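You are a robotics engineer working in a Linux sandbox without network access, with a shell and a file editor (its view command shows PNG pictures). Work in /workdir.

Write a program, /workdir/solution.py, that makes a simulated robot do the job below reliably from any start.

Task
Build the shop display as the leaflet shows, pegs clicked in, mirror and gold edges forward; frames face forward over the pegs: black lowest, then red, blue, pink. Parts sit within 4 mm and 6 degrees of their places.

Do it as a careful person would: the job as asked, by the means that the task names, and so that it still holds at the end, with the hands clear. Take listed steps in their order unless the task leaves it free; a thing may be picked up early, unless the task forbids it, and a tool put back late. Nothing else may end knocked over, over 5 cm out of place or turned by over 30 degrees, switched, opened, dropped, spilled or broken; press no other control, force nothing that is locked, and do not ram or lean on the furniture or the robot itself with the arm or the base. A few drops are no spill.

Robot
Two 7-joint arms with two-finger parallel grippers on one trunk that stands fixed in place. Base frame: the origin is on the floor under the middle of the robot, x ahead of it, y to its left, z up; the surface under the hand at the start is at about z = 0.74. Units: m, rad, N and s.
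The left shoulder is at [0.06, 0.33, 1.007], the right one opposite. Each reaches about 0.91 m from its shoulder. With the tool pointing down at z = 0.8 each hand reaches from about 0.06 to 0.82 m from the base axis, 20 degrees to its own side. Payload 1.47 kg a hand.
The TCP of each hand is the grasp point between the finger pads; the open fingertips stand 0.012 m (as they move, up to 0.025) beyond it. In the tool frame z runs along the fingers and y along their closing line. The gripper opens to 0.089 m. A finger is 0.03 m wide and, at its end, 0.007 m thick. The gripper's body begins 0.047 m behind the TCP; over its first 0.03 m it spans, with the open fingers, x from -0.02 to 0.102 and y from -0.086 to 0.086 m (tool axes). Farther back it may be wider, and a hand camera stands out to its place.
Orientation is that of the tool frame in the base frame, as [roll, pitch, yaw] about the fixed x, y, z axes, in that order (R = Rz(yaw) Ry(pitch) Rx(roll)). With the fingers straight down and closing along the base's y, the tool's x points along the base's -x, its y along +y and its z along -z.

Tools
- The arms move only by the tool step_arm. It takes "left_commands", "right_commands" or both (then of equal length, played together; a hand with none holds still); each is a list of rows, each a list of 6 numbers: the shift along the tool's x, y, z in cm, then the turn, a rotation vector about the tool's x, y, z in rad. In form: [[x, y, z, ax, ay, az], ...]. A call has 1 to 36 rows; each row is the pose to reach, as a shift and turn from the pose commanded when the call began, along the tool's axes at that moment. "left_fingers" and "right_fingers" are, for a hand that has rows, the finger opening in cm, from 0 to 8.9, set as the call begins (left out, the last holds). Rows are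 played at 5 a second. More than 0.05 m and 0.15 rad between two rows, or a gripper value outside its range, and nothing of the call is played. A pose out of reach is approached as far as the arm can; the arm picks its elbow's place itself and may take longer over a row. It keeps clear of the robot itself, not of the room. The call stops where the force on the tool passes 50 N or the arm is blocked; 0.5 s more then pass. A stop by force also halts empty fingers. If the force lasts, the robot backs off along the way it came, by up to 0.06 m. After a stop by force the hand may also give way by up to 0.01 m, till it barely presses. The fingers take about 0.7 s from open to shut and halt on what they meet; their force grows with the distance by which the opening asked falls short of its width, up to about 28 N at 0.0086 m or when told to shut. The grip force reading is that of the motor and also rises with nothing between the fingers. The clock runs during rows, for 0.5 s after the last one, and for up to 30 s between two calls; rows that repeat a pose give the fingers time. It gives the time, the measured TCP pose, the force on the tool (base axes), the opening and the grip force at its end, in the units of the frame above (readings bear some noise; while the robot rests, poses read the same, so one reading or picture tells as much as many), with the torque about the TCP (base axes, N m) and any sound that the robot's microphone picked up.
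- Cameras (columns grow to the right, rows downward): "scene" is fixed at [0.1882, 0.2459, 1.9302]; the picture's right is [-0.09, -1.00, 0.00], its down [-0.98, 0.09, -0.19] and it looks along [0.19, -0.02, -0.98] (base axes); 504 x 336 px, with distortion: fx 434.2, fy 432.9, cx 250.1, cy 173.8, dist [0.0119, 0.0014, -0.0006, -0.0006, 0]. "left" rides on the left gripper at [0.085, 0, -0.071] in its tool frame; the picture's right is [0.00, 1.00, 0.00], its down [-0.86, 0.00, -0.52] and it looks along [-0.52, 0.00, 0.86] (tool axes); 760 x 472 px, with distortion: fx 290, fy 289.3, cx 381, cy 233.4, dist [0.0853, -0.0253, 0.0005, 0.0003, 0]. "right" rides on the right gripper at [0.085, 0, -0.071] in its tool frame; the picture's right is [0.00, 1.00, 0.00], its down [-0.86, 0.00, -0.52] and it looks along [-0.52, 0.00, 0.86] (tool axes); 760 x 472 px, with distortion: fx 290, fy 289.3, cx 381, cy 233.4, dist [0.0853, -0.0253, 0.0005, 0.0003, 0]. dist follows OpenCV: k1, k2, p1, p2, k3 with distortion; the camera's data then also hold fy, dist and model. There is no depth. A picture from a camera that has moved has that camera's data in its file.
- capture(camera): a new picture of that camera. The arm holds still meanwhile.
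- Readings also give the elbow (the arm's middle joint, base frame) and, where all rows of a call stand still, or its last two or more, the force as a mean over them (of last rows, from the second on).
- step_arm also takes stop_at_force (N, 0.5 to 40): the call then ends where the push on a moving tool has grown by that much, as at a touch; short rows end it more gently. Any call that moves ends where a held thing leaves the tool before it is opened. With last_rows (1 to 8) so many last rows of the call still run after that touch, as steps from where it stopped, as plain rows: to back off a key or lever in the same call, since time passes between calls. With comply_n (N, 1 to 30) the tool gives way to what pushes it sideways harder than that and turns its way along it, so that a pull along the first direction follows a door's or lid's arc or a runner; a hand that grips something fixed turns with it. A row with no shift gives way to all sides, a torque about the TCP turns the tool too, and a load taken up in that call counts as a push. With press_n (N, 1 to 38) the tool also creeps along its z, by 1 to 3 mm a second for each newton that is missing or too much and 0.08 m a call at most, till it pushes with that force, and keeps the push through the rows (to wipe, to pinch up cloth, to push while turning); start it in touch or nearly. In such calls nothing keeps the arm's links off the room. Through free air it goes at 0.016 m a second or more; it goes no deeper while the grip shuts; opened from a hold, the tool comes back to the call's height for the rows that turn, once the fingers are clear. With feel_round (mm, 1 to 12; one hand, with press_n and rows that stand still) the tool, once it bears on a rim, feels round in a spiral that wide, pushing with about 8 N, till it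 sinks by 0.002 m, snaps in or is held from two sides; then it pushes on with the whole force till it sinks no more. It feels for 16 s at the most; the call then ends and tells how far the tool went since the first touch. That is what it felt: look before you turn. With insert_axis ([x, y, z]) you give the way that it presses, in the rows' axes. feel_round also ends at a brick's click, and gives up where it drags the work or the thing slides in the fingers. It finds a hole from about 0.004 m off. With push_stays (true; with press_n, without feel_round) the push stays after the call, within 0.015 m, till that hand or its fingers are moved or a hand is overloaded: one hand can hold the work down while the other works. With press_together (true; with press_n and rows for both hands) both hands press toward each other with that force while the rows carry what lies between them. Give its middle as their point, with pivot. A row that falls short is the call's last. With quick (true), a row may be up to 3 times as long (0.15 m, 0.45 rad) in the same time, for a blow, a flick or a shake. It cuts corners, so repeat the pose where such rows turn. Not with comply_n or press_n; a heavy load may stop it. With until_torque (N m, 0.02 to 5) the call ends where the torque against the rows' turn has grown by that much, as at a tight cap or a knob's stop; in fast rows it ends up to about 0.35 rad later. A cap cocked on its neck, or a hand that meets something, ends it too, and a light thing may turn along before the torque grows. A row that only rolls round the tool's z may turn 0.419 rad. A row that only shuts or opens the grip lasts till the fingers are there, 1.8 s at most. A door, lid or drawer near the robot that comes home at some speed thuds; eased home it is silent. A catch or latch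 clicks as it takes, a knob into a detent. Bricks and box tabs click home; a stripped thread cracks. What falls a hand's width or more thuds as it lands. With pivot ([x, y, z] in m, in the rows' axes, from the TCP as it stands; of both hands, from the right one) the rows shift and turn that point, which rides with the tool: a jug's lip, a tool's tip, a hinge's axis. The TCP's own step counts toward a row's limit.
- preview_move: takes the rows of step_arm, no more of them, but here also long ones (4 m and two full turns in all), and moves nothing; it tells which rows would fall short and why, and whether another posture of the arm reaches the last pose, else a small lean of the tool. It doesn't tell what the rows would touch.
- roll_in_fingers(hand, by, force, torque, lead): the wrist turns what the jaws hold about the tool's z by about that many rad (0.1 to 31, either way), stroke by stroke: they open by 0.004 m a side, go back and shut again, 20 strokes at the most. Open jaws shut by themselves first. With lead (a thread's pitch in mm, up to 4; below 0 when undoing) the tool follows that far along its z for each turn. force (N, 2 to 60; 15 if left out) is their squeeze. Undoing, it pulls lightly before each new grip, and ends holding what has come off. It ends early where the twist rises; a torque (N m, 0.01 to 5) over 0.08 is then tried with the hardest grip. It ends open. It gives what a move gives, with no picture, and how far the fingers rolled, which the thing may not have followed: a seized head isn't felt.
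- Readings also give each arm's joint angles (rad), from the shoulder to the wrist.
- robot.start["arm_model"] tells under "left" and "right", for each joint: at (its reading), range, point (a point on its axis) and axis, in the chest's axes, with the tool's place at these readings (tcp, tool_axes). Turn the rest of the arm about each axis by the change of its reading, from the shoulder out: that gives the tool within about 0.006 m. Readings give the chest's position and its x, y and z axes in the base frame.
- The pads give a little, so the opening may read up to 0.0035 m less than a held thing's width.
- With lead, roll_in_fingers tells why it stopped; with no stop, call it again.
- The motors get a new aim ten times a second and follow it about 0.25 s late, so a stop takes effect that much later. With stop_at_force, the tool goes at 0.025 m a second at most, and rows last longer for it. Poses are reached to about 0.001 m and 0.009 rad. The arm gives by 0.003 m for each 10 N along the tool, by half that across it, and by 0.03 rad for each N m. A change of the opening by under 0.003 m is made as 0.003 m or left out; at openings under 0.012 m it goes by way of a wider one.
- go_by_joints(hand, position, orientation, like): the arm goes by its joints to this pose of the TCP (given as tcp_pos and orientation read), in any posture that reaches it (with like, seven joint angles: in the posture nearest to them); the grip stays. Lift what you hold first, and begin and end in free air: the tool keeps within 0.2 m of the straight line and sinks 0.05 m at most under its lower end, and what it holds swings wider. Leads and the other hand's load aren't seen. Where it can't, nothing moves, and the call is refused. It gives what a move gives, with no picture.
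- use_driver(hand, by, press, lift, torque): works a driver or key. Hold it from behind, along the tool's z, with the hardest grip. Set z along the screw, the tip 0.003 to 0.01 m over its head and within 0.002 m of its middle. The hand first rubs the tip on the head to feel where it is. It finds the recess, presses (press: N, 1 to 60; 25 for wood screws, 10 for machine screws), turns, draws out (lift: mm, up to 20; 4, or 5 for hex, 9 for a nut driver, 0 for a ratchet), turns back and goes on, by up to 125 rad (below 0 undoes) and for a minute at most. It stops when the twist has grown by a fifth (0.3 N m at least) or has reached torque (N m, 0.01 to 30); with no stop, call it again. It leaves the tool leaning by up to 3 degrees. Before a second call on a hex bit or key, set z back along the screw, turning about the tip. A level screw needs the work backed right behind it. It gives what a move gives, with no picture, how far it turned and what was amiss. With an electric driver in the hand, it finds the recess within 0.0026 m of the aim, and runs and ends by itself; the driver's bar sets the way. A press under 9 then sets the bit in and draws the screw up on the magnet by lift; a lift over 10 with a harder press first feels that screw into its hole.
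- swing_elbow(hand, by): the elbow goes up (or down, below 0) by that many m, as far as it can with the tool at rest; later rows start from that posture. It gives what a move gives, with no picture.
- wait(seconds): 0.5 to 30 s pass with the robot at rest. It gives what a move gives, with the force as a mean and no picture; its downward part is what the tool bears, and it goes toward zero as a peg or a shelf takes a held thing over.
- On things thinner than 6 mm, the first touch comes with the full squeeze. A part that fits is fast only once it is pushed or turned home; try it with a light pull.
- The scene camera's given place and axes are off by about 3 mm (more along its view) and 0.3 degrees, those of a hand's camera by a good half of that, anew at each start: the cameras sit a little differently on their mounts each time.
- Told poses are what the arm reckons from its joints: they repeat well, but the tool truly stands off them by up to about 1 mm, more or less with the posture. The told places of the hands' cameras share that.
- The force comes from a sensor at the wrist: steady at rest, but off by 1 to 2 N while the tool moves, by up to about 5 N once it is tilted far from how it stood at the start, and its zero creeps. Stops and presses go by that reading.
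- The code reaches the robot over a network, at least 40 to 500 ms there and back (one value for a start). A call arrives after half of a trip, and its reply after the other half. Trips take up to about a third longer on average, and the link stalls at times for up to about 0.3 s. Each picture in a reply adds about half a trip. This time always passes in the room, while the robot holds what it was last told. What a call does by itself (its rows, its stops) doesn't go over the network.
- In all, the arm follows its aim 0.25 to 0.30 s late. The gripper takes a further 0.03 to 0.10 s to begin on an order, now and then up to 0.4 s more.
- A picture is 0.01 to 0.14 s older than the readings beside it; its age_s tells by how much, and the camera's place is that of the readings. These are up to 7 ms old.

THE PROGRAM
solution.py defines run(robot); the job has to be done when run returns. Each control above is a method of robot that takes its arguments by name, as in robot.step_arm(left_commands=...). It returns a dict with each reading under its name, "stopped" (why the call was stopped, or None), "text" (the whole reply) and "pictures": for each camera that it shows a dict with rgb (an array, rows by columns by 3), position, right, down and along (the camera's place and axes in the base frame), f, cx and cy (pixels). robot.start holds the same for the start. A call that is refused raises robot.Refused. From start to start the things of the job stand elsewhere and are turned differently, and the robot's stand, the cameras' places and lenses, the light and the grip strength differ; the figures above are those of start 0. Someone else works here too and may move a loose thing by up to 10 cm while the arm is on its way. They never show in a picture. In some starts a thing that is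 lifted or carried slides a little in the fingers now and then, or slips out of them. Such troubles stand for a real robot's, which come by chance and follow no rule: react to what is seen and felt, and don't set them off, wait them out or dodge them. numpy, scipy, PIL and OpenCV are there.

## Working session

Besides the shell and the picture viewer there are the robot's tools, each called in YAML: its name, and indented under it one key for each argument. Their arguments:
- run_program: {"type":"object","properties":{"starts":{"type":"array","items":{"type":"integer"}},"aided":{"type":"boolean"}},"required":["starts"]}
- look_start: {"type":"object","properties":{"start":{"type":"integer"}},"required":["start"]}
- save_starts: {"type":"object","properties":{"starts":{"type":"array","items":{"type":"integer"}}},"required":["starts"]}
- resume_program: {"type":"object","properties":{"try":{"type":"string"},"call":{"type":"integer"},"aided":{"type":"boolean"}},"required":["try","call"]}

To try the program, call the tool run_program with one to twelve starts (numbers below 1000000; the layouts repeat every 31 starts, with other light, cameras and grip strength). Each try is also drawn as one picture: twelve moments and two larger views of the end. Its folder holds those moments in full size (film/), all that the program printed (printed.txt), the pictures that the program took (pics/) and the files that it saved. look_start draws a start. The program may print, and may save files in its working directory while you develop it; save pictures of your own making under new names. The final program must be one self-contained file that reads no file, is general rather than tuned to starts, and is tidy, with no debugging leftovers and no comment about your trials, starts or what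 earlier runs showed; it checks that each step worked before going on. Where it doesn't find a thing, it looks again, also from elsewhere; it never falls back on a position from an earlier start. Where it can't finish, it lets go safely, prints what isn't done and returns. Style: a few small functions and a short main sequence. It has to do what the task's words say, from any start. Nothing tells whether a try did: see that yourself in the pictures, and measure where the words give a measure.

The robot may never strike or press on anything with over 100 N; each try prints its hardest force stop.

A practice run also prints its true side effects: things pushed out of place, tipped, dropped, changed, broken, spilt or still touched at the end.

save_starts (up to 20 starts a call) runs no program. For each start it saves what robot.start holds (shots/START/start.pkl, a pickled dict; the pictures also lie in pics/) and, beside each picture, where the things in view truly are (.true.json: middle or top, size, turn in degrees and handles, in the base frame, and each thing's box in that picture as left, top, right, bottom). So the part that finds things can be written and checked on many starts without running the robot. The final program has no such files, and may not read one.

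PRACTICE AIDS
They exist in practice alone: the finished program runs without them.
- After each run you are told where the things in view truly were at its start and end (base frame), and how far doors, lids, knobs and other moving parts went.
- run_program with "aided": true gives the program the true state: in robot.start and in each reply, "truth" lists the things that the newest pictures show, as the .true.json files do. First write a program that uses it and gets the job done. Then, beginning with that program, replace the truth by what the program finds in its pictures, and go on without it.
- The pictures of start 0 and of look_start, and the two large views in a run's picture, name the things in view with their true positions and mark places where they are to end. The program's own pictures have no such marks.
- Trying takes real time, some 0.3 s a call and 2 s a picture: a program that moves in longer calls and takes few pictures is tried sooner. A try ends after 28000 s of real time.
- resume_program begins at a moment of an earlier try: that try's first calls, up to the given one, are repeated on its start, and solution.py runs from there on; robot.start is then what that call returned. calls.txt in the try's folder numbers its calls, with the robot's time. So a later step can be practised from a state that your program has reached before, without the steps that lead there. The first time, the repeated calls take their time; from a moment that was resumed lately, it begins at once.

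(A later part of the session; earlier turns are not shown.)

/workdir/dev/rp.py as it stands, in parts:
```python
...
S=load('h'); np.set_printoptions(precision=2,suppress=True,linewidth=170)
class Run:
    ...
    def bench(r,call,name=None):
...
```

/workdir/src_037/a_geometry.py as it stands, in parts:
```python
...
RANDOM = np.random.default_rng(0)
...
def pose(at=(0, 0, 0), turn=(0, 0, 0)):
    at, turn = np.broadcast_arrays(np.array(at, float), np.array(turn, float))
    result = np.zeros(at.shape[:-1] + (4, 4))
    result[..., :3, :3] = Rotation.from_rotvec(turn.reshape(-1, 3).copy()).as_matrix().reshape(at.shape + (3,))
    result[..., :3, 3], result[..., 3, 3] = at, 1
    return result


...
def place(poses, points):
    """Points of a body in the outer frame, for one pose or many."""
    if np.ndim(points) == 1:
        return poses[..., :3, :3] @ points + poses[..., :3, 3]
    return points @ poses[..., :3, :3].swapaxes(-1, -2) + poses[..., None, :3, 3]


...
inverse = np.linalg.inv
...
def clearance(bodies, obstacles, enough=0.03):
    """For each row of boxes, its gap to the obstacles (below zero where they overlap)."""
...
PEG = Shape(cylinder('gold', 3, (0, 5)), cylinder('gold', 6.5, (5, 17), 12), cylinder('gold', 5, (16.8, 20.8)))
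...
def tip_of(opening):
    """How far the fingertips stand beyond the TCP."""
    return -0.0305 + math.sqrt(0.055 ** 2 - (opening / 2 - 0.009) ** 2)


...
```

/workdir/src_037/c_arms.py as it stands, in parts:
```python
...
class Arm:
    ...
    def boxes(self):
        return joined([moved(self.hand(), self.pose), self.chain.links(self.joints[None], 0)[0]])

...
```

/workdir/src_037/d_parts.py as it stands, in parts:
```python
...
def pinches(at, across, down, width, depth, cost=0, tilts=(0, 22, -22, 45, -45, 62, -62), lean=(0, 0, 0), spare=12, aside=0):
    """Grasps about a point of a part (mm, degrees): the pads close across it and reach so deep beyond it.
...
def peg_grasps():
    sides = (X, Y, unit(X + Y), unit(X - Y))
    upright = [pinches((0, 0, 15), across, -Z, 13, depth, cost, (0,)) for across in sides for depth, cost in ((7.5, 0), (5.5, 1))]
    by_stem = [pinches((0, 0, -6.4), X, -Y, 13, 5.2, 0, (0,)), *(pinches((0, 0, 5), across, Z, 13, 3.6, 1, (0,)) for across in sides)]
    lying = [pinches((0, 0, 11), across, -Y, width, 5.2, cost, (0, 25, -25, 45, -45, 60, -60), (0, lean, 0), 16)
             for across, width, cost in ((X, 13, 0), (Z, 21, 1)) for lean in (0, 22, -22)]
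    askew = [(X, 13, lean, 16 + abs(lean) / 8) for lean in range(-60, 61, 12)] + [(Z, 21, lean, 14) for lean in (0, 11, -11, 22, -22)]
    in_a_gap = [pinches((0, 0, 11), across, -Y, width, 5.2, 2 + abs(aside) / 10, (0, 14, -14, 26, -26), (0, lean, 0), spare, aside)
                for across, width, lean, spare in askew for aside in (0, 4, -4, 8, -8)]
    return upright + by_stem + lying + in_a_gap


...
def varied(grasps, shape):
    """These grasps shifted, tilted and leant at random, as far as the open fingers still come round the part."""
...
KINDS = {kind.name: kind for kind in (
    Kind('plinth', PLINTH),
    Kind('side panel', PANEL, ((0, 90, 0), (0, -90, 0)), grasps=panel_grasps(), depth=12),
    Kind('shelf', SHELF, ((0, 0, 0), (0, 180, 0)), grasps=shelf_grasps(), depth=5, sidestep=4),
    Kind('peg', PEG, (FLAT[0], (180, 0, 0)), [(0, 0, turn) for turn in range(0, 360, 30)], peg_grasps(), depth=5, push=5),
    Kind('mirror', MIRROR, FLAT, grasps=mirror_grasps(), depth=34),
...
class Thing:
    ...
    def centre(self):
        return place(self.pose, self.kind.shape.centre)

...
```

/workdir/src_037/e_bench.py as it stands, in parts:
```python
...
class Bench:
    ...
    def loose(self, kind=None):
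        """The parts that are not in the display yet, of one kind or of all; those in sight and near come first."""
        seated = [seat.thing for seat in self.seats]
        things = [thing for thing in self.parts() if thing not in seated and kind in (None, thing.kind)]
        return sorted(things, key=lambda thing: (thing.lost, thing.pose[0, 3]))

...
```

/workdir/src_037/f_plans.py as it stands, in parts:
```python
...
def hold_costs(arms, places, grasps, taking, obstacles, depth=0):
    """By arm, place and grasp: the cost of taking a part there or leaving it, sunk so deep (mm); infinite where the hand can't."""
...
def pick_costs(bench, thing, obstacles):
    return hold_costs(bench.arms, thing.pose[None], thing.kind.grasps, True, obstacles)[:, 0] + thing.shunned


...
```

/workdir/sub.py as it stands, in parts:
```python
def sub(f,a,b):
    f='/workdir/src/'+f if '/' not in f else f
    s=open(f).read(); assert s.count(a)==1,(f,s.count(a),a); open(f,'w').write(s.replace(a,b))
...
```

```bash
cd /workdir; sed -n 240,258p runs/038_start216/calls.txt | tr '\n' ';'; cat > dev/gap.py <<'EOF'
from rp import *
r=Run('035_185'); B=r.bench(313,'bring'); t=B.loose(S.KINDS['peg'])[0]
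print([(x.kind.name,(x.centre()*1000).round()) for x in B.things if x.kind.name in('mirror','mirror rack','plinth','header','name plate')])
mirror=B.loose(S.KINDS['mirror'])[0]; rest=t.kind.resting[0]; c0=S.place(rest,S.PEG.centre)
def at(x,y,yaw): return S.pose((x,y,0),np.radians(yaw)*S.Z)@S.pose(-c0*(1,1,0))@rest
G=t.kind.grasps
for x,y in ((0.44,0.14),(0.47,0.125),(0.5,0.122),(0.5,0.13),(0.5,0.141),(0.5,0.145),(0.56,0.13),(0.56,0.141),(0.6,0.13)):
    out=''
    for yaw in range(0,180,20):
        t.pose=at(x,y,yaw)
        if S.clearance(t.boxes()[None],B.boxes(t))[0]<0: out+='  --- '; continue
        a=np.isfinite(S.pick_costs(B,t,B.boxes(t))).any(); b=np.isfinite(S.pick_costs(B,t,B.boxes(t,mirror))).any(0).sum()
        from_above=G[(t.pose@G['entry'])[:,2,2]<0.1]; V=S.varied(S.RANDOM.choice(from_above,4000),S.PEG)
        c=np.isfinite(S.hold_costs(B.arms,t.pose[None],V,True,B.boxes(t,mirror))).any((0,1)).sum()
        out+=f' {"D" if a else " "}{b:2d}/{c:<2d}'
    print(x,y,out,len(V),flush=True)
EOF
OMP_NUM_THREADS=1 python dev/gap.py
```

```text
240 560.8 s step_arm;241 562.0 s step_arm;242 563.9 s step_arm;243 570.1 s step_arm;244 573.4 s go_by_joints;245 579.3 s step_arm;246 579.8 s capture;247 583.2 s step_arm;248 583.6 s capture;249 585.5 s step_arm;250 587.6 s step_arm;251 592.2 s step_arm;252 598.4 s step_arm;253 600.1 s step_arm;254 600.5 s capture;255 604.0 s step_arm;256 605.7 s step_arm;257 607.3 s step_arm;258 609.0 s step_arm;[('plinth', array([500., 253., 749.])), ('mirror rack', array([495.,  60., 748.])), ('mirror', array([545.,  97., 800.])), ('name plate', array([545.,  24., 763.])), ('header', array([325., 156., 760.]))]
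0.44 0.14  D17/21 D20/25 D12/29 D19/26 D17/21 D16/26 D16/30 D15/23 D10/29 3950
0.47 0.125   22/33  19/39  15/19  18/35  18/36  18/41  21/36  15/34  19/31 3933
0.5 0.122    6/10   4/16   5/4    7/13   6/6    5/9    6/6    6/9    5/5  3955
0.5 0.13    8/14   8/10   5/8   10/14   5/6    5/16   7/16   7/6    8/16 3949
0.5 0.141    0/1    0/2    1/0    1/2    0/1    0/0    0/0    0/0    0/0  3939
0.5 0.145   ---   ---    0/0    0/0    0/0    0/0    0/0   ---   ---  3937
0.56 0.13    4/2    3/3    1/1    2/5    1/0    2/5    2/4    1/2    2/2  3941
0.56 0.141    0/0    0/0    0/0    0/0    0/0    0/0    0/0    0/0    0/0  3944
0.6 0.13    3/3    3/7    1/4    2/6    2/2    1/2    2/1    1/3    2/2  3951
```

```bash
cd /workdir; cat > /tmp/e2.py <<'EOF'
from sub import sub
sub('src/d_parts.py','''    in_a_gap = [pinches((0, 0, 11), across, -Y, width, 5.2, 2 + abs(aside) / 10, (0, 14, -14, 26, -26), (0, lean, 0), spare, aside)
                for across, width, lean, spare in askew for aside in (0, 4, -4, 8, -8)]
''','''    slants = [(0, aside) for aside in (0, 4, 8, 11)] + [(tilt, aside) for tilt in (14, 26) for aside in (0, 4, -4, 8, -8)]
    slants += [(tilt, aside) for tilt in (38, 50) for aside in (0, 2, -2, 4, -4)]
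    in_a_gap = [pinches((0, 0, 11), across, -Y, width, 5.2, 2 + abs(aside) / 10, (way * tilt,), (0, lean, 0), spare, way * aside)
                for across, width, lean, spare in askew for tilt, aside in slants for way in (1, -1)]
''')
EOF
PYTHONPATH=/workdir python /tmp/e2.py; cat > dev/gap2.py <<'EOF'
from rp import *
r=Run('035_185'); B=r.bench(313,'bring'); t=B.loose(S.KINDS['peg'])[0]
mirror=B.loose(S.KINDS['mirror'])[0]; rest=t.kind.resting[0]; c0=S.place(rest,S.PEG.centre)
def at(x,y,yaw): return S.pose((x,y,0),np.radians(yaw)*S.Z)@S.pose(-c0*(1,1,0))@rest
G=t.kind.grasps; print(len(G))
def cover(g):
    # how deep the peg's middle lies inside the pad outline (mm)
    p=S.place(S.inverse(g['tool']),g['at']); return min(0.0148-abs(p[0]),S.tip_of(g['width'])-p[2])*1000
for x,y in ((0.5,0.118),(0.5,0.13),(0.5,0.137),(0.5,0.141),(0.5,0.145),(0.56,0.118),(0.56,0.13),(0.56,0.137),(0.56,0.141),(0.6,0.13)):
    out=''
    for yaw in range(0,180,20):
        t.pose=at(x,y,yaw)
        if S.clearance(t.boxes()[None],B.boxes(t))[0]<0: out+='     ---     '; continue
        c=S.pick_costs(B,t,B.boxes(t,mirror)).min(0); g=G[c.argmin()]
        out+=f' {np.isfinite(c).sum():2d}:'+(f"{np.degrees(np.arccos(-(t.pose@g['entry'])[2,2])):2.0f}d {cover(g):4.1f} " if np.isfinite(c.min()) else ' '*9)
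    print(f'{x:.2f} {y:.3f}',out,flush=True)
EOF
OMP_NUM_THREADS=1 python dev/gap2.py
```

```text
1646
0.50 0.118      ---          ---          ---          ---       3:26d -1.5   3:26d -1.5      ---          ---          ---     
0.50 0.130  12:25d  2.9  12:25d  2.9   8:38d  3.3  16:14d  2.7   9:14d  2.7   9:26d  1.1  11:45d  3.5  11:14d  2.7  13:45d  3.5 
0.50 0.137   4:26d -0.6   3:26d -0.6   5:26d -0.6   5:14d  0.7   4:26d -0.6   2:26d -0.6   2:26d -0.6   2:26d -0.6   3:14d  0.7 
0.50 0.141   0:           0:           1:14d  0.7   1:14d  0.7   0:           0:           0:           0:           0:         
0.50 0.145      ---          ---       0:           0:           0:           0:           0:              ---          ---     
0.56 0.118      ---          ---          ---          ---       1:26d -1.5   2:26d -1.5      ---          ---          ---     
0.56 0.130   5:45d  3.5   3:45d  3.5   1:26d  1.1   3:26d  1.1   2:26d  1.1   3:26d  1.1   3:45d  3.5   2:26d  1.1   2:45d  3.5 
0.56 0.137   0:           0:           0:           0:           0:           0:           0:           0:           0:         
0.56 0.141   0:           0:           0:           0:           0:           0:           0:           0:           0:         
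0.60 0.130   3:45d  3.5   3:45d  3.5   1:26d  1.1   2:26d  1.1   2:26d  1.1   1:26d  1.1   2:26d  1.1   1:26d  1.1   2:45d  3.5 
```

```bash
cd /workdir && wc -l src/*.py && diff -r src src_037; cat src/g_skills.py
```

```text
   225 src/a_geometry.py
   359 src/b_vision.py
   295 src/c_arms.py
   212 src/d_parts.py
   404 src/e_bench.py
   248 src/f_plans.py
   312 src/g_skills.py
   216 src/h_run.py
  2271 total
diff -r src/d_parts.py src_037/d_parts.py
60,63c60,61
<     slants = [(0, aside) for aside in (0, 4, 8, 11)] + [(tilt, aside) for tilt in (14, 26) for aside in (0, 4, -4, 8, -8)]
<     slants += [(tilt, aside) for tilt in (38, 50) for aside in (0, 2, -2, 4, -4)]
<     in_a_gap = [pinches((0, 0, 11), across, -Y, width, 5.2, 2 + abs(aside) / 10, (way * tilt,), (0, lean, 0), spare, way * aside)
<                 for across, width, lean, spare in askew for tilt, aside in slants for way in (1, -1)]
---
>     in_a_gap = [pinches((0, 0, 11), across, -Y, width, 5.2, 2 + abs(aside) / 10, (0, 14, -14, 26, -26), (0, lean, 0), spare, aside)
>                 for across, width, lean, spare in askew for aside in (0, 4, -4, 8, -8)]


# ---------------------------------------------------------------- picking, handing over and seating

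def close_on(arm, thing, grasp):
    """Shuts the fingers on a thing, which the pads draw to their middle."""
    arm.set_fingers(0)
    if arm.width < 2 * MM if grasp['made_up'] else abs(arm.width - grasp['width']) > 2.5 * MM + thing.kind.wobble * 0.08:
        raise Trouble(f'the fingers missed the {thing.kind.name}')
    meant = inverse(grasp['tool'])
    error = place(inverse(arm.pose) @ thing.pose, grasp['at']) - place(meant, grasp['at'])
    arm.held, arm.grip = thing, pose(error * (1, 0, 1)) @ meant


def let_go(arm, away=None):
    """Opens the fingers a little and draws the hand back."""
    arm.held = None
    arm.set_fingers(arm.width + RELEASE)
    arm.shift(HOVER * (way_out(arm.aim) if away is None else away), 0.012)


def take_hold(bench, thing, hold):
    """Brings the open fingers round a thing and shuts them, looking on the way whether it is still there."""
    arm, grasp = hold.arm, hold.grasp

    def goal(back=0):
        tool = thing.pose @ grasp['entry']
        return pose(back * way_out(tool)) @ tool

    def look_again(tolerance, enough):
        planned, view = goal(), bench.look(arm)
        track(bench, thing, [view], enough=enough)
        if thing.kind.shape is SHELF and thing.fallen:
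            thing.pose = shelf_side(thing.pose, view, bench.boxes(thing))
        if thing.lost or np.greater(offset(goal(), planned, 0.02 * Z), (tolerance, 25 * tolerance)).any():
            raise Trouble(f'the {thing.kind.name} is not where it was')
        return view

    shun(bench, thing, hold)
    bench.travel(arm, goal(HOVER), grasp['opening'])
    view = look_again(0.014, SEEN)
    for other in bench.loose():
        if other is not thing and not other.lost and clearance(moved(grasp['taking'], thing.pose)[None], other.boxes())[0] < 0.015:
            track(bench, other, [view])
    if np.isinf(hold_costs([arm], raised(thing.pose, 0.7 * MM)[None], grasp[None], True, bench.boxes(thing))):
        raise Trouble(f'there is no room round the {thing.kind.name}')
    try:
        arm.creep([goal(HOVER), goal()], 0.005, 6)
        if thing.kind.shape is not PEG:
            look_again(0.006, 0.7 * SEEN)
        if offset(arm.pose, goal())[0] > 1.5 * MM:
            arm.creep([goal()], 0.003, 6)
        if offset(arm.pose, goal())[0] > 3 * MM:
            raise Trouble(f'the fingers met something at the {thing.kind.name}')
        close_on(arm, thing, grasp)
    except Trouble:
        thing.lost = True
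        arm.set_fingers(grasp['opening'])
        arm.shift(HOVER * way_out(arm.aim))
        raise


def shun(bench, owner, hold):
    """Makes a hold that is being tried at a thing or a seat, and those like it, dearer for the next time."""
    apart, angle = offset(owner.kind.grasps['entry'], hold.grasp['entry'])
    owner.shunned[bench.arms.index(hold.arm)] += 2.5 * np.exp(-apart / 0.02 - angle / 0.5)


def pick(bench, thing, hold):
    take_hold(bench, thing, hold)
    thing.fallen, thing.origin, thing.shunned = False, thing.pose, 0 * thing.shunned
    hold.arm.shift(0.04 * Z, 0.008)


def reach_in(giver, taker, grasp):
    """Moves the taker's open fingers round the held thing. Where they come near the giver's, it goes by touching them."""
    thing, goal = giver.held, giver.held.pose @ grasp['tool']
    gap = clearance(moved(fingers(grasp['opening']), goal)[None], moved(fingers(giver.width), giver.pose))[0]
    if not taker.creep([goal @ pose(-0.03 * Z), goal @ pose(-0.006 * Z)], 0.005, 5):
        if gap < 3 * MM and taker.creep([goal @ pose((gap + 0.005) * Z)], 0.0015, 3):
            thing.pose = pose(np.clip((inverse(goal) @ taker.pose)[2, 3] - gap, -5 * MM, 5 * MM) * goal[:3, 2]) @ thing.pose
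        taker.creep([thing.pose @ grasp['tool']], 0.003, 8)
    return offset(taker.pose, thing.pose @ grasp['tool'])[0] < 2.5 * MM


def take_over(bench, giver, hold):
    """Brings the other hand round the held thing, going by its own camera, and shuts it."""
    thing, taker, grasp, play = giver.held, hold.arm, hold.grasp, Play(1.5 * MM, 0.02, 1.5 * MM, 0.02)
    track_held(bench, giver, aside=False)
    bench.travel(taker, thing.pose @ grasp['tool'] @ pose(-0.035 * Z), grasp['opening'])
    giver.set_fingers(0)
    found = refit(thing.kind.shape, [bench.look(taker)], bench.boxes(thing), [thing.pose], play, replace(play, shift=4 * MM, lift=4 * MM))
    thing.pose = found.pose if found.share > SEEN else thing.pose
    if reach_in(giver, taker, grasp):
        with contextlib.suppress(Trouble):
            close_on(taker, thing, grasp)
    if not taker.held:
        taker.set_fingers(grasp['opening'])
        taker.shift(-0.04 * taker.aim[:3, 2])
        giver.set_fingers(0)


def hand_over(bench, plan):
    giver, taker = plan.first.arm, plan.second.arm
    bench.travel(giver, plan.meeting @ inverse(giver.grip))
    for _ in range(3):
        take_over(bench, giver, plan.second)
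        if taker.held:
            let_go(giver, -giver.aim[:3, 2])
            return taker.set_fingers(0)
    raise Trouble(f'the {giver.held.kind.name} could not be handed over')


def put_down(bench, arm, spot):
    thing = arm.held
    bench.travel(arm, raised(spot, 0.035) @ inverse(arm.grip))
    track_held(bench, arm)
    goal = spot @ inverse(arm.grip)
    arm.creep([raised(goal, 0.03), raised(goal, 0.008)], 0.005, 3)
    arm.creep([raised(goal, -0.5 * MM)], 0.002, 3)
    if spot is thing.origin and thing.kind.push and 0.008 < (arm.pose - goal)[2, 3] < 0.016:
        arm.feel_round(thing.kind.push)
    if (arm.pose - goal)[2, 3] > 0.008:
        arm.shift(0.03 * Z)
        track_held(bench, arm, True)
        raise Trouble(f'something is in the way of putting the {thing.kind.name} down')
    let_go(arm)
    thing.pose = settled(bench, thing, thing.pose)
    track(bench, thing, [bench.look(arm)])


def seat_pose(bench, seat, views):
    """Where a seat is, going by the whole display and then by the parts that bear it."""
    track(bench, bench.plinth, views, 0.004)
    if bench.plinth.lost:
        track(bench, bench.plinth, views, 0.05)
    others, play = bench.boxes(*(each.thing for each in seat.on)), Play(0.4 * MM, 0.002, 0.2 * MM, 0.0005)
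    found = fit(shape_of(*seat.on), views, others, bench.plinth.pose, play, pivot=seat.at[:3, 3])
    return (found.pose if found.share > SEEN else bench.plinth.pose) @ seat.at


def misfit(thing, where):
    """How far a thing is from a pose, as a share of what is let pass. Height counts less for what only stands on a shelf."""
    shape, poses, pushed = thing.kind.shape, where @ thing.kind.twins, bool(thing.kind.push)
    apart = length(place(thing.pose - poses, shape.centre) * (1, 1, 1 if pushed else 0.5))
    angles = math.acos(min(1, thing.pose[:3, 2] @ where[:3, 2])) / 3 if shape is PEG else offset(thing.pose, poses)[1]
    proud = place(thing.pose - poses, shape.corners)[..., 2].max(1) * pushed
    return np.maximum(np.maximum(apart, 0.85 * proud) / (3.2 * MM), angles / 0.08).min()


def touch_down(arm, home, clear, beyond=1.5 * MM):
    """Comes down on a pose from so far above it till the load touches something, and tells how far above the pose that is."""
    over = raised(home, clear)
    arm.creep([raised(arm.pose, max(0, (over - arm.pose)[2, 3])), over, over, raised(home, -beyond)], 0.0013, 3.5)
    return (arm.pose - home)[2, 3]


def work_in(arm, kind, home, step):
    """Lowers a part to its home pose, and tells whether it gets there. From the rim it is tried to each side, and then felt in."""
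    def height():
        return (arm.pose - home)[2, 3] / MM

    def sinks(aside):
        touch_down(arm, pose(aside) @ home, (min(height(), kind.depth) + 2.5) * MM)
        if kind.push and not kind.drop and 1.2 < height() < min(kind.depth - 0.7, 6.6):
            arm.bear(0.7 * kind.push, 2)
            arm.bear(1, 1)
        return height() < min(0.55 * kind.depth, 6.6)

    if not sinks(np.zeros(3)) and kind.push:
        along = unit(np.cross(Z, arm.pose[:3, 1]))
        along *= step * math.copysign(1, np.cross((arm.load - arm.idle)[1], Z) @ along)
        if not any(sinks(side * along) for side in ((0, 1, -1) if kind.sidestep else (1, -1, 0))):
            arm.feel_round(kind.push)
    return height() < 3


def find_hole(arm, kind, home, along, step):
    """Touches the shelf beside the hole with the peg, and tells whether the peg then sinks below that at the hole.

    The peg is tried a step to the camera's side. If it touches early, it hangs farther down the line of sight, and the step is longer.
    """
    early = touch_down(arm, pose(0.009 * along) @ home, (arm.pose - home)[2, 3], 0.006) - kind.depth * MM
    home = pose(early * Z + (step + 0.65 * early) * unit(arm.pose[:3, 0] * (1, 1, 0))) @ home
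    if touch_down(arm, home, (kind.depth + 2.5) * MM) > 2.8 * MM:
        arm.feel_round(kind.push)
    return -MM < (arm.pose - home)[2, 3] < 2.8 * MM


def insert(bench, arm, seat, twin):
    """Brings the held part into its seat, looking again at each stage, and lets go once it is seen or felt to be in."""
    thing, kind, where = arm.held, seat.kind, bench.plinth.pose @ seat.at

    def goal(above, ahead=0):
        return where @ pose(np.array([0, -ahead, above + kind.drop]) * MM) @ twin @ inverse(arm.grip)

    def look_again(aside=None):
        nonlocal where
        where = seat_pose(bench, seat, track_held(bench, arm, aside))
        return misfit(thing, raised(where, kind.drop * MM)) < (1 if kind.push else 0.65 + 0.1 * tried)

    def lower(step):
        if bench.plinth.lost or offset(arm.pose, goal(kind.depth + 26, kind.sidestep))[0] > 0.014:
            return False
        near = goal(kind.depth + 5, kind.sidestep / 4)
        if arm.creep([goal(kind.depth + 20, kind.sidestep), goal(kind.depth + 8, kind.sidestep), near], 0.005, 5):
            look_again(True)
            return False
        arm.settle()
        look_again(False)
        if bench.plinth.lost or offset(arm.pose, goal(kind.depth + 5))[0] > 0.007:
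            return False
        if kind.shape is PEG:
            return find_hole(arm, kind, goal(0), where[:3, 0], step)
        return work_in(arm, kind, goal(0), step) and kind.push and look_again(False) or look_again(True)

    for tried, step in enumerate((1.2, 3.6, -1.2, 2) if kind.shape is PEG else (1.8, 3, 1.3, 2.2, 3.8)):
        bench.travel(arm, goal(kind.depth + 26, kind.sidestep))
        start = arm.aim
        look_again()
        if lower(step * MM):
            let_go(arm)
            thing.pose = raised(thing.pose, -kind.drop * MM)
            return where
        arm.shift((start - arm.aim)[2, 3] * Z, 0.006)
        arm.settle()
        if bench.plinth.lost:
            bench.park(arm)
            seek(bench, bench.plinth)
            where = bench.plinth.pose @ seat.at
    raise Trouble(f'the {kind.name} does not go into its place')


def click_in(arm, top):
    """Presses on the top of a peg with the shut fingertips, harder each time, and tells whether it has clicked."""
    touch, clicks = pose(top + tip_of(0) * Z - arm.aim[:3, 3]) @ arm.aim, arm.clicks
    arm.play(arm.through([raised(touch, 0.02), raised(touch, 0.02), raised(touch, 0.01)], 0.008), 0)
    arm.settle()
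    if arm.creep([raised(touch, 0.006), raised(touch, -0.004)], 0.002, 4):
        start = arm.pose
        for force in (17, 27, 36, 44):
            if arm.clicks == clicks and offset(arm.pose, start)[0] < 3.5 * MM:
                arm.bear(force, 2 if force < 25 else 3)
    arm.play(arm.through([raised(touch, 0.04)], 0.012), 0.03)
    return arm.clicks > clicks


def sits_right(bench, seat, thing, views):
    """Measures a part against its seat."""
    where, shape, others = seat_pose(bench, seat, views), thing.kind.shape, bench.boxes(thing)
    play = Play(2.5 * MM, 5 * MM / shape.size, 2.5 * MM, 2.5 * MM / shape.size)
    found = refit(shape, views, others, [thing.pose], play, replace(play, shift=4 * MM, lift=4 * MM))
    if shape is MIRROR:
        found.pose = glass_side(found.pose, views, others)
    thing.pose, thing.lost = found.pose if found.share > SEEN else thing.pose, found.share < 1.7 * SEEN
    return not bench.plinth.lost and found.share > SEEN and misfit(thing, where) < seat.leeway


def confirm(bench, seat, thing, views):
    """Enters a part in its seat if views of its face show it there. If not, it counts as loose again."""
    seat.thing = None
    points, distance = place(bench.plinth.pose @ seat.at, thing.kind.shape.corners), 0.15 + thing.kind.shape.size / 2
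    if all(abs(unit(view.camera[:3, 3] - thing.centre()) @ thing.pose[:3, :3] @ thing.kind.face) < 0.3 for view in views):
        views = [*views, look_at(bench, points, distance, views)]
    right = sits_right(bench, seat, thing, views) or sits_right(bench, seat, thing, look_round(bench, points, distance))
    seat.leeway, thing.fallen = min(1.05, seat.leeway + 0.15), not right
    if not right:
        raise Trouble(f'the {thing.kind.name} does not sit right')
    bench.enter(seat, thing)


def draw(bench, thing, handles, site):
    """Takes hold of a thing by one of these handles and draws it over the bench to a site."""
    grasps, motion = handles[0].kind.grasps, site @ inverse(settled(bench, thing, thing.pose))
    costs = np.array([pick_costs(bench, handle, bench.boxes(handle)) for handle in handles])
    ends = np.array([motion @ handle.pose for handle in handles])
    costs += hold_costs(bench.arms, ends, grasps, False, bench.boxes(thing, *handles)).swapaxes(0, 1)
    for handle, hand, grasp in cheapest(costs, 1):
        arm = bench.arms[hand]
        take_hold(bench, handles[handle], Hold(arm, grasps[grasp]))
        grip = inverse(arm.pose) @ thing.pose
        arm.creep([motion @ arm.aim], 0.004, 16)
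        bench.note(thing, arm.pose @ grip)
        let_go(arm)
        track(bench, thing, [bench.look(arm)], 0.02)


def draw_display(bench):
    """Draws the display to its site by a side panel or, while the dish is in the way, slides that aside."""
    spots = dish_spots(bench)
    gaps = clearance(moved(DISH.boxes, spots), swept_plinth(bench, bench.site))
    if gaps[0] < 4 * MM:
        draw(bench, bench.dish, [bench.dish], spots[gaps.argmax()])
    else:
        draw(bench, bench.plinth, [seat.thing for seat in bench.seats[1:3]], bench.site)


def drag(bench, thing):
    """Slides a part with the shut fingertips to where it can be picked. Tells whether there is a way to."""
    plan = plan_drag(bench, thing)
    if plan:
        arm, tool, shift = plan
        bench.travel(arm, pose(HOVER * way_out(tool)) @ tool, 0)
        thing.lost = True
        if not arm.creep([pose(0.008 * way_out(tool)) @ tool], 0.005, 3):
            if arm.creep([raised(tool, -0.005) if thing.on_rails() else tool], 0.002, 3):
                arm.bear(5, 2)
            start = arm.pose
            arm.creep([pose(shift) @ start], 0.004, 10)
            thing.pose = pose((arm.pose - start)[:3, 3]) @ thing.pose
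        arm.play(arm.through([pose(HOVER * way_out(tool)) @ arm.aim], 0.012))
    return bool(plan)
```

```bash
cd /workdir && cat src/f_plans.py
```

```text
# ---------------------------------------------------------------- choosing hands and grasps

HOVER = 0.05
HANDOVER_COST, ASIDE_COST = 7, 5


@dataclass
class Hold:
    arm: Arm
    grasp: np.void


@dataclass
class Plan:
    """How a thing is picked, and either where it is put aside or how it gets to its seat."""
    cost: float = math.inf
    first: Hold = None
    spot: np.ndarray = None
    twin: np.ndarray = None
    second: Hold = None
    meeting: np.ndarray = None


def way_out(tools):
    """The steepest way up along the pads."""
    return unit(Z - tools[..., 2:3, 1] * tools[..., :3, 1] - 0.02 * tools[..., :3, 2])


def hold_costs(arms, places, grasps, taking, obstacles, depth=0):
    """By arm, place and grasp: the cost of taking a part there or leaving it, sunk so deep (mm); infinite where the hand can't."""
    tools = (places[:, None] @ grasps['entry' if taking else 'tool']).reshape(-1, 4, 4)
    hands = moved(grasps['taking' if taking else 'leaving'], places[:, None]).reshape(-1, *GRASP['taking'].shape)
    lowest = hands['pose'][..., 2, 3] - (np.abs(hands['pose'][..., 2, :3]) * hands['half']).sum(-1)
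    live, gaps, ways = np.flatnonzero(lowest.min(1) > TABLE + 0.5 * MM), np.full(len(tools), 6 * MM), way_out(tools)
    for rise in (0, 0.008, 0.018, 0.032, HOVER):
        if len(live):
            gaps[live] = np.minimum(gaps[live], clearance(moved(hands[live], pose(rise * ways[live])), obstacles, 6 * MM))
            live = live[gaps[live] > 0.5 * MM]
    costs = np.full((len(arms), len(tools)), math.inf)
    for row, arm in zip(costs, arms if len(live) else ()):
        joints, reached = arm.chain.solve(tools[live])
        above, reached_above = arm.chain.solve(pose(max(HOVER, (depth + 32) * MM) * ways[live]) @ tools[live])
        reached &= reached_above & (np.abs(above - joints).max(1) < 0.8) & (np.abs(above[:, 6]) < arm.chain.high[6] - 0.07)
        reached &= clearance(arm.chain.links(joints), joined([TOP, BASES, obstacles]), MM) > 0
        row[live[reached]] = (np.maximum(strain(joints), strain(above)) + 3 * (1 - gaps[live] / (6 * MM)) ** 2)[reached]
    return costs.reshape(len(arms), len(places), len(grasps)) + grasps['cost']


def cheapest(costs, count):
    """The indices of the lowest finite costs."""
    order = np.argsort(costs, axis=None)[:count]
    return list(zip(*np.unravel_index(order[np.isfinite(costs.ravel()[order])], costs.shape)))


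class Seating:
    """For each arm and grasp: what it costs to get the held part into its seat, if need be by the other hand."""

    def __init__(self, bench, seat, site, obstacles):
        self.grasps, twins = seat.kind.grasps, seat.kind.twins
        costs = hold_costs(bench.arms, site @ seat.at @ twins, self.grasps, False, obstacles, seat.kind.depth) + seat.shunned[:, None]
        self.twins, self.direct = twins[costs.argmin(1)], costs.min(1)
        self.costs, self.takers = self.direct.copy(), np.full(self.direct.shape, -1)
        square = np.abs(self.grasps['entry'] - self.grasps['tool']).max((1, 2)) < 1e-6
        for hand, taker in cheapest(np.where(square, self.direct, math.inf), 24):
            gaps = clearance(self.grasps['leaving'], self.grasps['taking'][taker], 6 * MM)
            apart = self.grasps['tool'][:, :3, 2] @ self.grasps['tool'][taker, :3, 2] < 0.4
            costs = HANDOVER_COST + self.direct[hand, taker] + self.grasps['cost'] + 3 * (1 - gaps / (6 * MM)) ** 2
            better = apart & (gaps > 0.9 * MM) & (costs < self.costs[1 - hand])
            self.costs[1 - hand, better], self.takers[1 - hand, better] = costs[better], taker


def meeting_place(bench, thing, first, second):
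    """A low pose of the part, over a clear piece of the bench, in which both hands can hold it; or None."""
    count, holds = 400, (first, second)
    backs = [-hold.grasp['tool'][:3, 2] for hold in holds]
    across = unit(backs[0] - backs[1]) * first.arm.sign
    up = unit(np.cross(np.cross(across, backs[0] + backs[1] + 0.01 * first.grasp['tool'][:3, 0]), across))
    upright = inverse(pose_of(np.cross(across, up), across, up, thing.kind.shape.centre))
    places = pose(RANDOM.uniform((0.33, -0.25, 0.79), (0.62, 0.25, 1.08), (count, 3)), RANDOM.normal(size=(count, 3)) * 0.35) @ upright
    obstacles, centres = joined([TOP, bench.boxes(thing), BASES]), place(places, thing.kind.shape.centre)
    below = moved(box('grey', 50, 50, (0, 100)), pose(centres * (1, 1, 0) + TABLE * Z))
    costs = 12 * centres[:, 2] - 30 * clearance(below, obstacles[1:], 0.06) + 30 * np.maximum(0, 0.15 - within(bench.outline, centres))
    costs[clearance(moved(thing.kind.shape.boxes, places), obstacles) < 0.025] = math.inf
    links = []
    for hold in holds:
        tools = places @ hold.grasp['tool']
        for back in (HOVER, 0):
            joints, reached = hold.arm.chain.solve(tools @ pose(-back * Z))
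            bodies = np.hstack([moved(hold.grasp['taking'], pose(-back * tools[:, :3, 2]) @ places), hold.arm.chain.links(joints)])
            costs += np.where(reached & (clearance(bodies, obstacles) > 0.025), strain(joints, 1) / 2, math.inf)
        links.append(hold.arm.chain.links(joints, 0))
    return next((places[k] for k, in cheapest(costs, 30) if clearance(links[0][[k]], links[1][k])[0] > 0.02), None)


def plan_seating(bench, thing, picks, seating):
    for hand, grasp in cheapest(picks + seating.costs, 4):
        first, taker = Hold(bench.arms[hand], seating.grasps[grasp]), seating.takers[hand, grasp]
        plan = Plan((picks + seating.costs)[hand, grasp], first, twin=seating.twins[hand, grasp])
        if taker >= 0:
            plan.second, plan.twin = Hold(bench.arms[1 - hand], seating.grasps[taker]), seating.twins[1 - hand, taker]
            plan.meeting = meeting_place(bench, thing, first, plan.second)
        if taker < 0 or plan.meeting is not None:
            return plan
    return Plan()


def free_spots(bench, thing, resting, obstacles, count):
    """Poses like the resting one on clear pieces of the bench, away from its edge."""
    hull, tries = thing.kind.hull, 25 * count
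    at = RANDOM.uniform(np.r_[bench.outline.min(0), 0], (0.78, bench.outline[:, 1].max(), 0), (tries, 3))
    spots = pose(at, np.outer(RANDOM.uniform(0, 2 * math.pi, tries), Z)) @ pose(-resting[:3, 3] * (1, 1, 0)) @ resting
    spots = spots[within(bench.outline, place(spots, corners(hull)[0])).min(1) > 0.035]
    return spots[clearance(moved(hull, spots), obstacles) > 0.025][:count]


def plan_resting(bench, thing, picks, seating, later, resting):
    now, grasps = bench.boxes(thing), thing.kind.grasps
    firsts = np.unique([grasp for row in picks for grasp, in cheapest(row, 8)])
    spots = free_spots(bench, thing, resting, joined([now, later]), 160)
    if not len(firsts) or not len(spots):
        return Plan()
    puts = hold_costs(bench.arms, spots, grasps[firsts], False, now) + picks[:, None, firsts]
    keep = [k for k, in cheapest(puts.min((0, 2)) + 3 * RANDOM.random(len(spots)), 70)]
    from_above = grasps['entry'][:, :3, 2] @ resting[2, :3] < -0.2
    seconds = np.unique([grasp for row in seating.costs for grasp, in cheapest(np.where(from_above, row, math.inf), 14)])
    if not keep or not len(seconds):
        return Plan()
    onward = (hold_costs(bench.arms, spots[keep], grasps[seconds], True, later) + seating.costs[:, None, seconds]).min((0, 2))
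    edge = 20 * np.maximum(0, 0.12 - within(bench.outline, spots[keep, :3, 3]))
    costs = ASIDE_COST + puts[:, keep] + (onward + edge + length((spots[keep] - thing.pose)[:, :2, 3]))[:, None]
    for hand, spot, grasp in cheapest(costs, 1):
        return Plan(costs[hand, spot, grasp], Hold(bench.arms[hand], grasps[firsts[grasp]]), spots[keep[spot]])
    return Plan()


def plan_aside(bench, thing, picks, seating, later):
    """Puts a thing where it can be taken to its seat from, with the later obstacles round it."""
    rests = thing.kind.resting[list({0, thing.kind.nearest_rest(thing.pose)})]
    return min((plan_resting(bench, thing, picks, seating, later, resting) for resting in rests), key=lambda plan: plan.cost)


def pick_costs(bench, thing, obstacles):
    return hold_costs(bench.arms, thing.pose[None], thing.kind.grasps, True, obstacles)[:, 0] + thing.shunned


def best_plan(bench, thing, seating):
    obstacles = bench.boxes(thing)
    picks = pick_costs(bench, thing, obstacles)
    plan = plan_seating(bench, thing, picks, seating)
    if plan.cost > picks.min() + ASIDE_COST + seating.costs.min() + 2:
        plan = min(plan, plan_aside(bench, thing, picks, seating, obstacles), key=lambda each: each.cost)
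    return plan


def fingertips_at(points):
    """Poses of the shut hand, turned at random, with the lowest corner of its fingertips at each of these points."""
    tools = random_turns(len(points), 0.9)
    tips = corners(moved(fingers(0), tools)).reshape(len(points), -1, 3)
    return pose(points - tips[np.arange(len(points)), tips[..., 2].argmin(1)]) @ tools


def clear_shifts(bench, thing):
    """Shifts of a part along its own or the plinth's axes that take it to where it can be picked, best first."""
    around, ways = bench.boxes(thing), np.r_[thing.pose[:3, :3].T, bench.plinth.pose[:3, :2].T] * (1, 1, 0)
    shifts = (np.linspace(-0.25, 0.25, 26)[:, None, None] * unit(ways[length(ways) > 0.75])).reshape(-1, 3)
    sweeps = moved(thing.kind.shape.boxes, pose(np.linspace(0, shifts, 10).swapaxes(0, 1)) @ raised(thing.pose, 2 * MM))
    overlaps = -clearance(sweeps.reshape(len(shifts), -1), around, 0) / MM
    free = (overlaps < 5) & (within(bench.outline, thing.centre() + shifts) > 0.06)
    costs = overlaps + 10 * length(shifts) + (15 if thing.on_rails() else -15) * np.abs(shifts @ thing.pose[:3, 0]) + RANDOM.random(len(shifts))
    lying = thing.pose if thing.on_rails() else levelled(thing.kind.shape, thing.pose, thing.kind.resting[thing.kind.nearest_rest(thing.pose)])
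    if free.any():
        costs[free] += hold_costs(bench.arms, pose(shifts[free]) @ lying, thing.kind.grasps, True, around).min((0, 2))
    return [shifts[end] for end, in cheapest(np.where(free, costs, math.inf), 10)]


def plan_drag(bench, thing):
    """A hand, a pose of its shut fingertips and a shift, to draw a shelf along its rails or to push a part from behind; or None."""
    points, count = place(thing.pose, thing.kind.shape.corners), 3000
    for shift in clear_shifts(bench, thing):
        if thing.on_rails():
            tools = fingertips_at(np.tile(np.r_[thing.centre()[:2], points[:, 2].max()], (count // 4, 1)))
        else:
            rear = points[points @ unit(shift) < (points @ unit(shift)).min() + 0.012]
            tools = fingertips_at(RANDOM.dirichlet(np.ones(len(rear)), count) @ rear + RANDOM.normal(size=(count, 3)) * 0.007 - 0.012 * unit(shift))
            tools = tools[clearance(moved(gripper(0), tools), thing.boxes()) > 2 * MM]
            tools = tools[clearance(moved(fingers(0), pose(0.02 * unit(shift)) @ tools), thing.boxes()) < -2 * MM]
        touches = np.zeros(len(tools), GRASP)
        touches['entry'], touches['taking'] = tools, moved(swept_hand(0, 0), tools)
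        for hand, touch in cheapest(hold_costs(bench.arms, pose(np.linspace(0, shift, 6)), touches, True, bench.boxes(thing)).max(1), 1):
            return bench.arms[hand], tools[touch], shift
    return None


def display_before(bench, seat, site):
    """The boxes of all that will stand in the display when this seat's turn comes."""
    return joined(moved(each.kind.shape.boxes, site @ each.at) for each in bench.seats[:bench.seats.index(seat)])


def reach_costs(bench, sites):
    """For each pose of the plinth: how much harder than need be the seats above the side panels are to reach."""
    costs, fixtures = np.zeros(len(sites)), bench.boxes(bench.plinth, *bench.parts())
    for seat in bench.seats[:2:-1]:
        grasps, live = seat.kind.grasps, np.isfinite(costs)
        grasps = grasps[clearance(moved(grasps['leaving'], seat.at), display_before(bench, seat, np.eye(4)), MM) > 0.5 * MM]
        grasps = grasps[np.argsort(grasps['cost'])[:60]]
        if live.any():
            costs[live] += hold_costs(bench.arms, sites[live] @ seat.at, grasps, False, fixtures, seat.kind.depth).min((0, 2)) - grasps['cost'][0]
    return costs


def swept_plinth(bench, site):
    """The room that the plinth needs on its way to a site."""
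    return moved(bench.plinth.kind.hull, straight(bench.plinth.pose, site, 0.025)).ravel()


def dish_spots(bench):
    """Where the dish is, and then the clear spots to which it could be slid with its ball, which rolls, still in its place."""
    steps = [(0.024 * math.cos(way), 0.024 * math.sin(way), 0, 0, 0, turn) for way in np.arange(0, 6.2, 0.2) for turn in (0, 0.25, -0.25)]
    spots = nudged(bench.dish.origin, np.zeros(3), np.array(steps))
    clear = clearance(moved(DISH.boxes, spots), bench.boxes(bench.dish)) > 6 * MM
    return np.r_[[bench.dish.pose], spots[clear & (within(bench.outline, place(spots, DISH.corners)).min(1) > 0.01)]]


def choose_site(bench, tries=5):
    """Where to build: None for where the plinth stands, or a nearer place if some seats are hard to reach from there."""
    here, count = settled(bench, bench.plinth, bench.plinth.pose), 2000
    stay = reach_costs(bench, here[None])[0]
    if stay < 5:
        return None
    steps = RANDOM.uniform((-0.22, -0.08, 0, 0, 0, -0.35), (0, 0.08, 0, 0, 0, 0.35), (count, 6)) * RANDOM.random((count, 1)) ** 0.5
    if bench.site is not None:
        steps[0] = np.r_[(bench.site - here)[:3, 3], turn_of(bench.site @ inverse(here))]
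    ways = nudged(here, np.zeros(3), steps[:, None] * np.linspace(0.2, 1, 5)[:, None])
    sweeps, hull = moved(bench.plinth.kind.hull, ways)[..., 0], corners(bench.plinth.kind.hull)[0]
    free = clearance(sweeps, bench.boxes(bench.plinth, bench.dish, *bench.parts())) > 6 * MM
    free &= within(bench.outline, place(ways[:, -1], hull)).min(1) > 0.02
    order = np.argsort((steps[:, 0] + 0.08 * RANDOM.random(count)) - (np.arange(count) == 0))
    for spots, gain in (([bench.dish.pose], 3), (dish_spots(bench), 12)):
        room = np.max([clearance(sweeps, moved(DISH.boxes, spot)) for spot in spots], 0)
        picked = order[(free & (room > 6 * MM))[order]][:400:5]
        if len(picked):
            crowd = sum(clearance(sweeps[picked], thing.boxes()) < 0.012 for thing in bench.loose() if not thing.lost)
            costs = reach_costs(bench, ways[picked, -1]) + 20 * length(steps[picked, :3]) + 12 * np.abs(steps[picked, 5]) + 2 * crowd
            if costs.min() + gain < stay:
                return ways[picked[costs.argmin()], -1]
    return choose_site(bench, tries - 1) if math.isinf(stay) and tries else None
```

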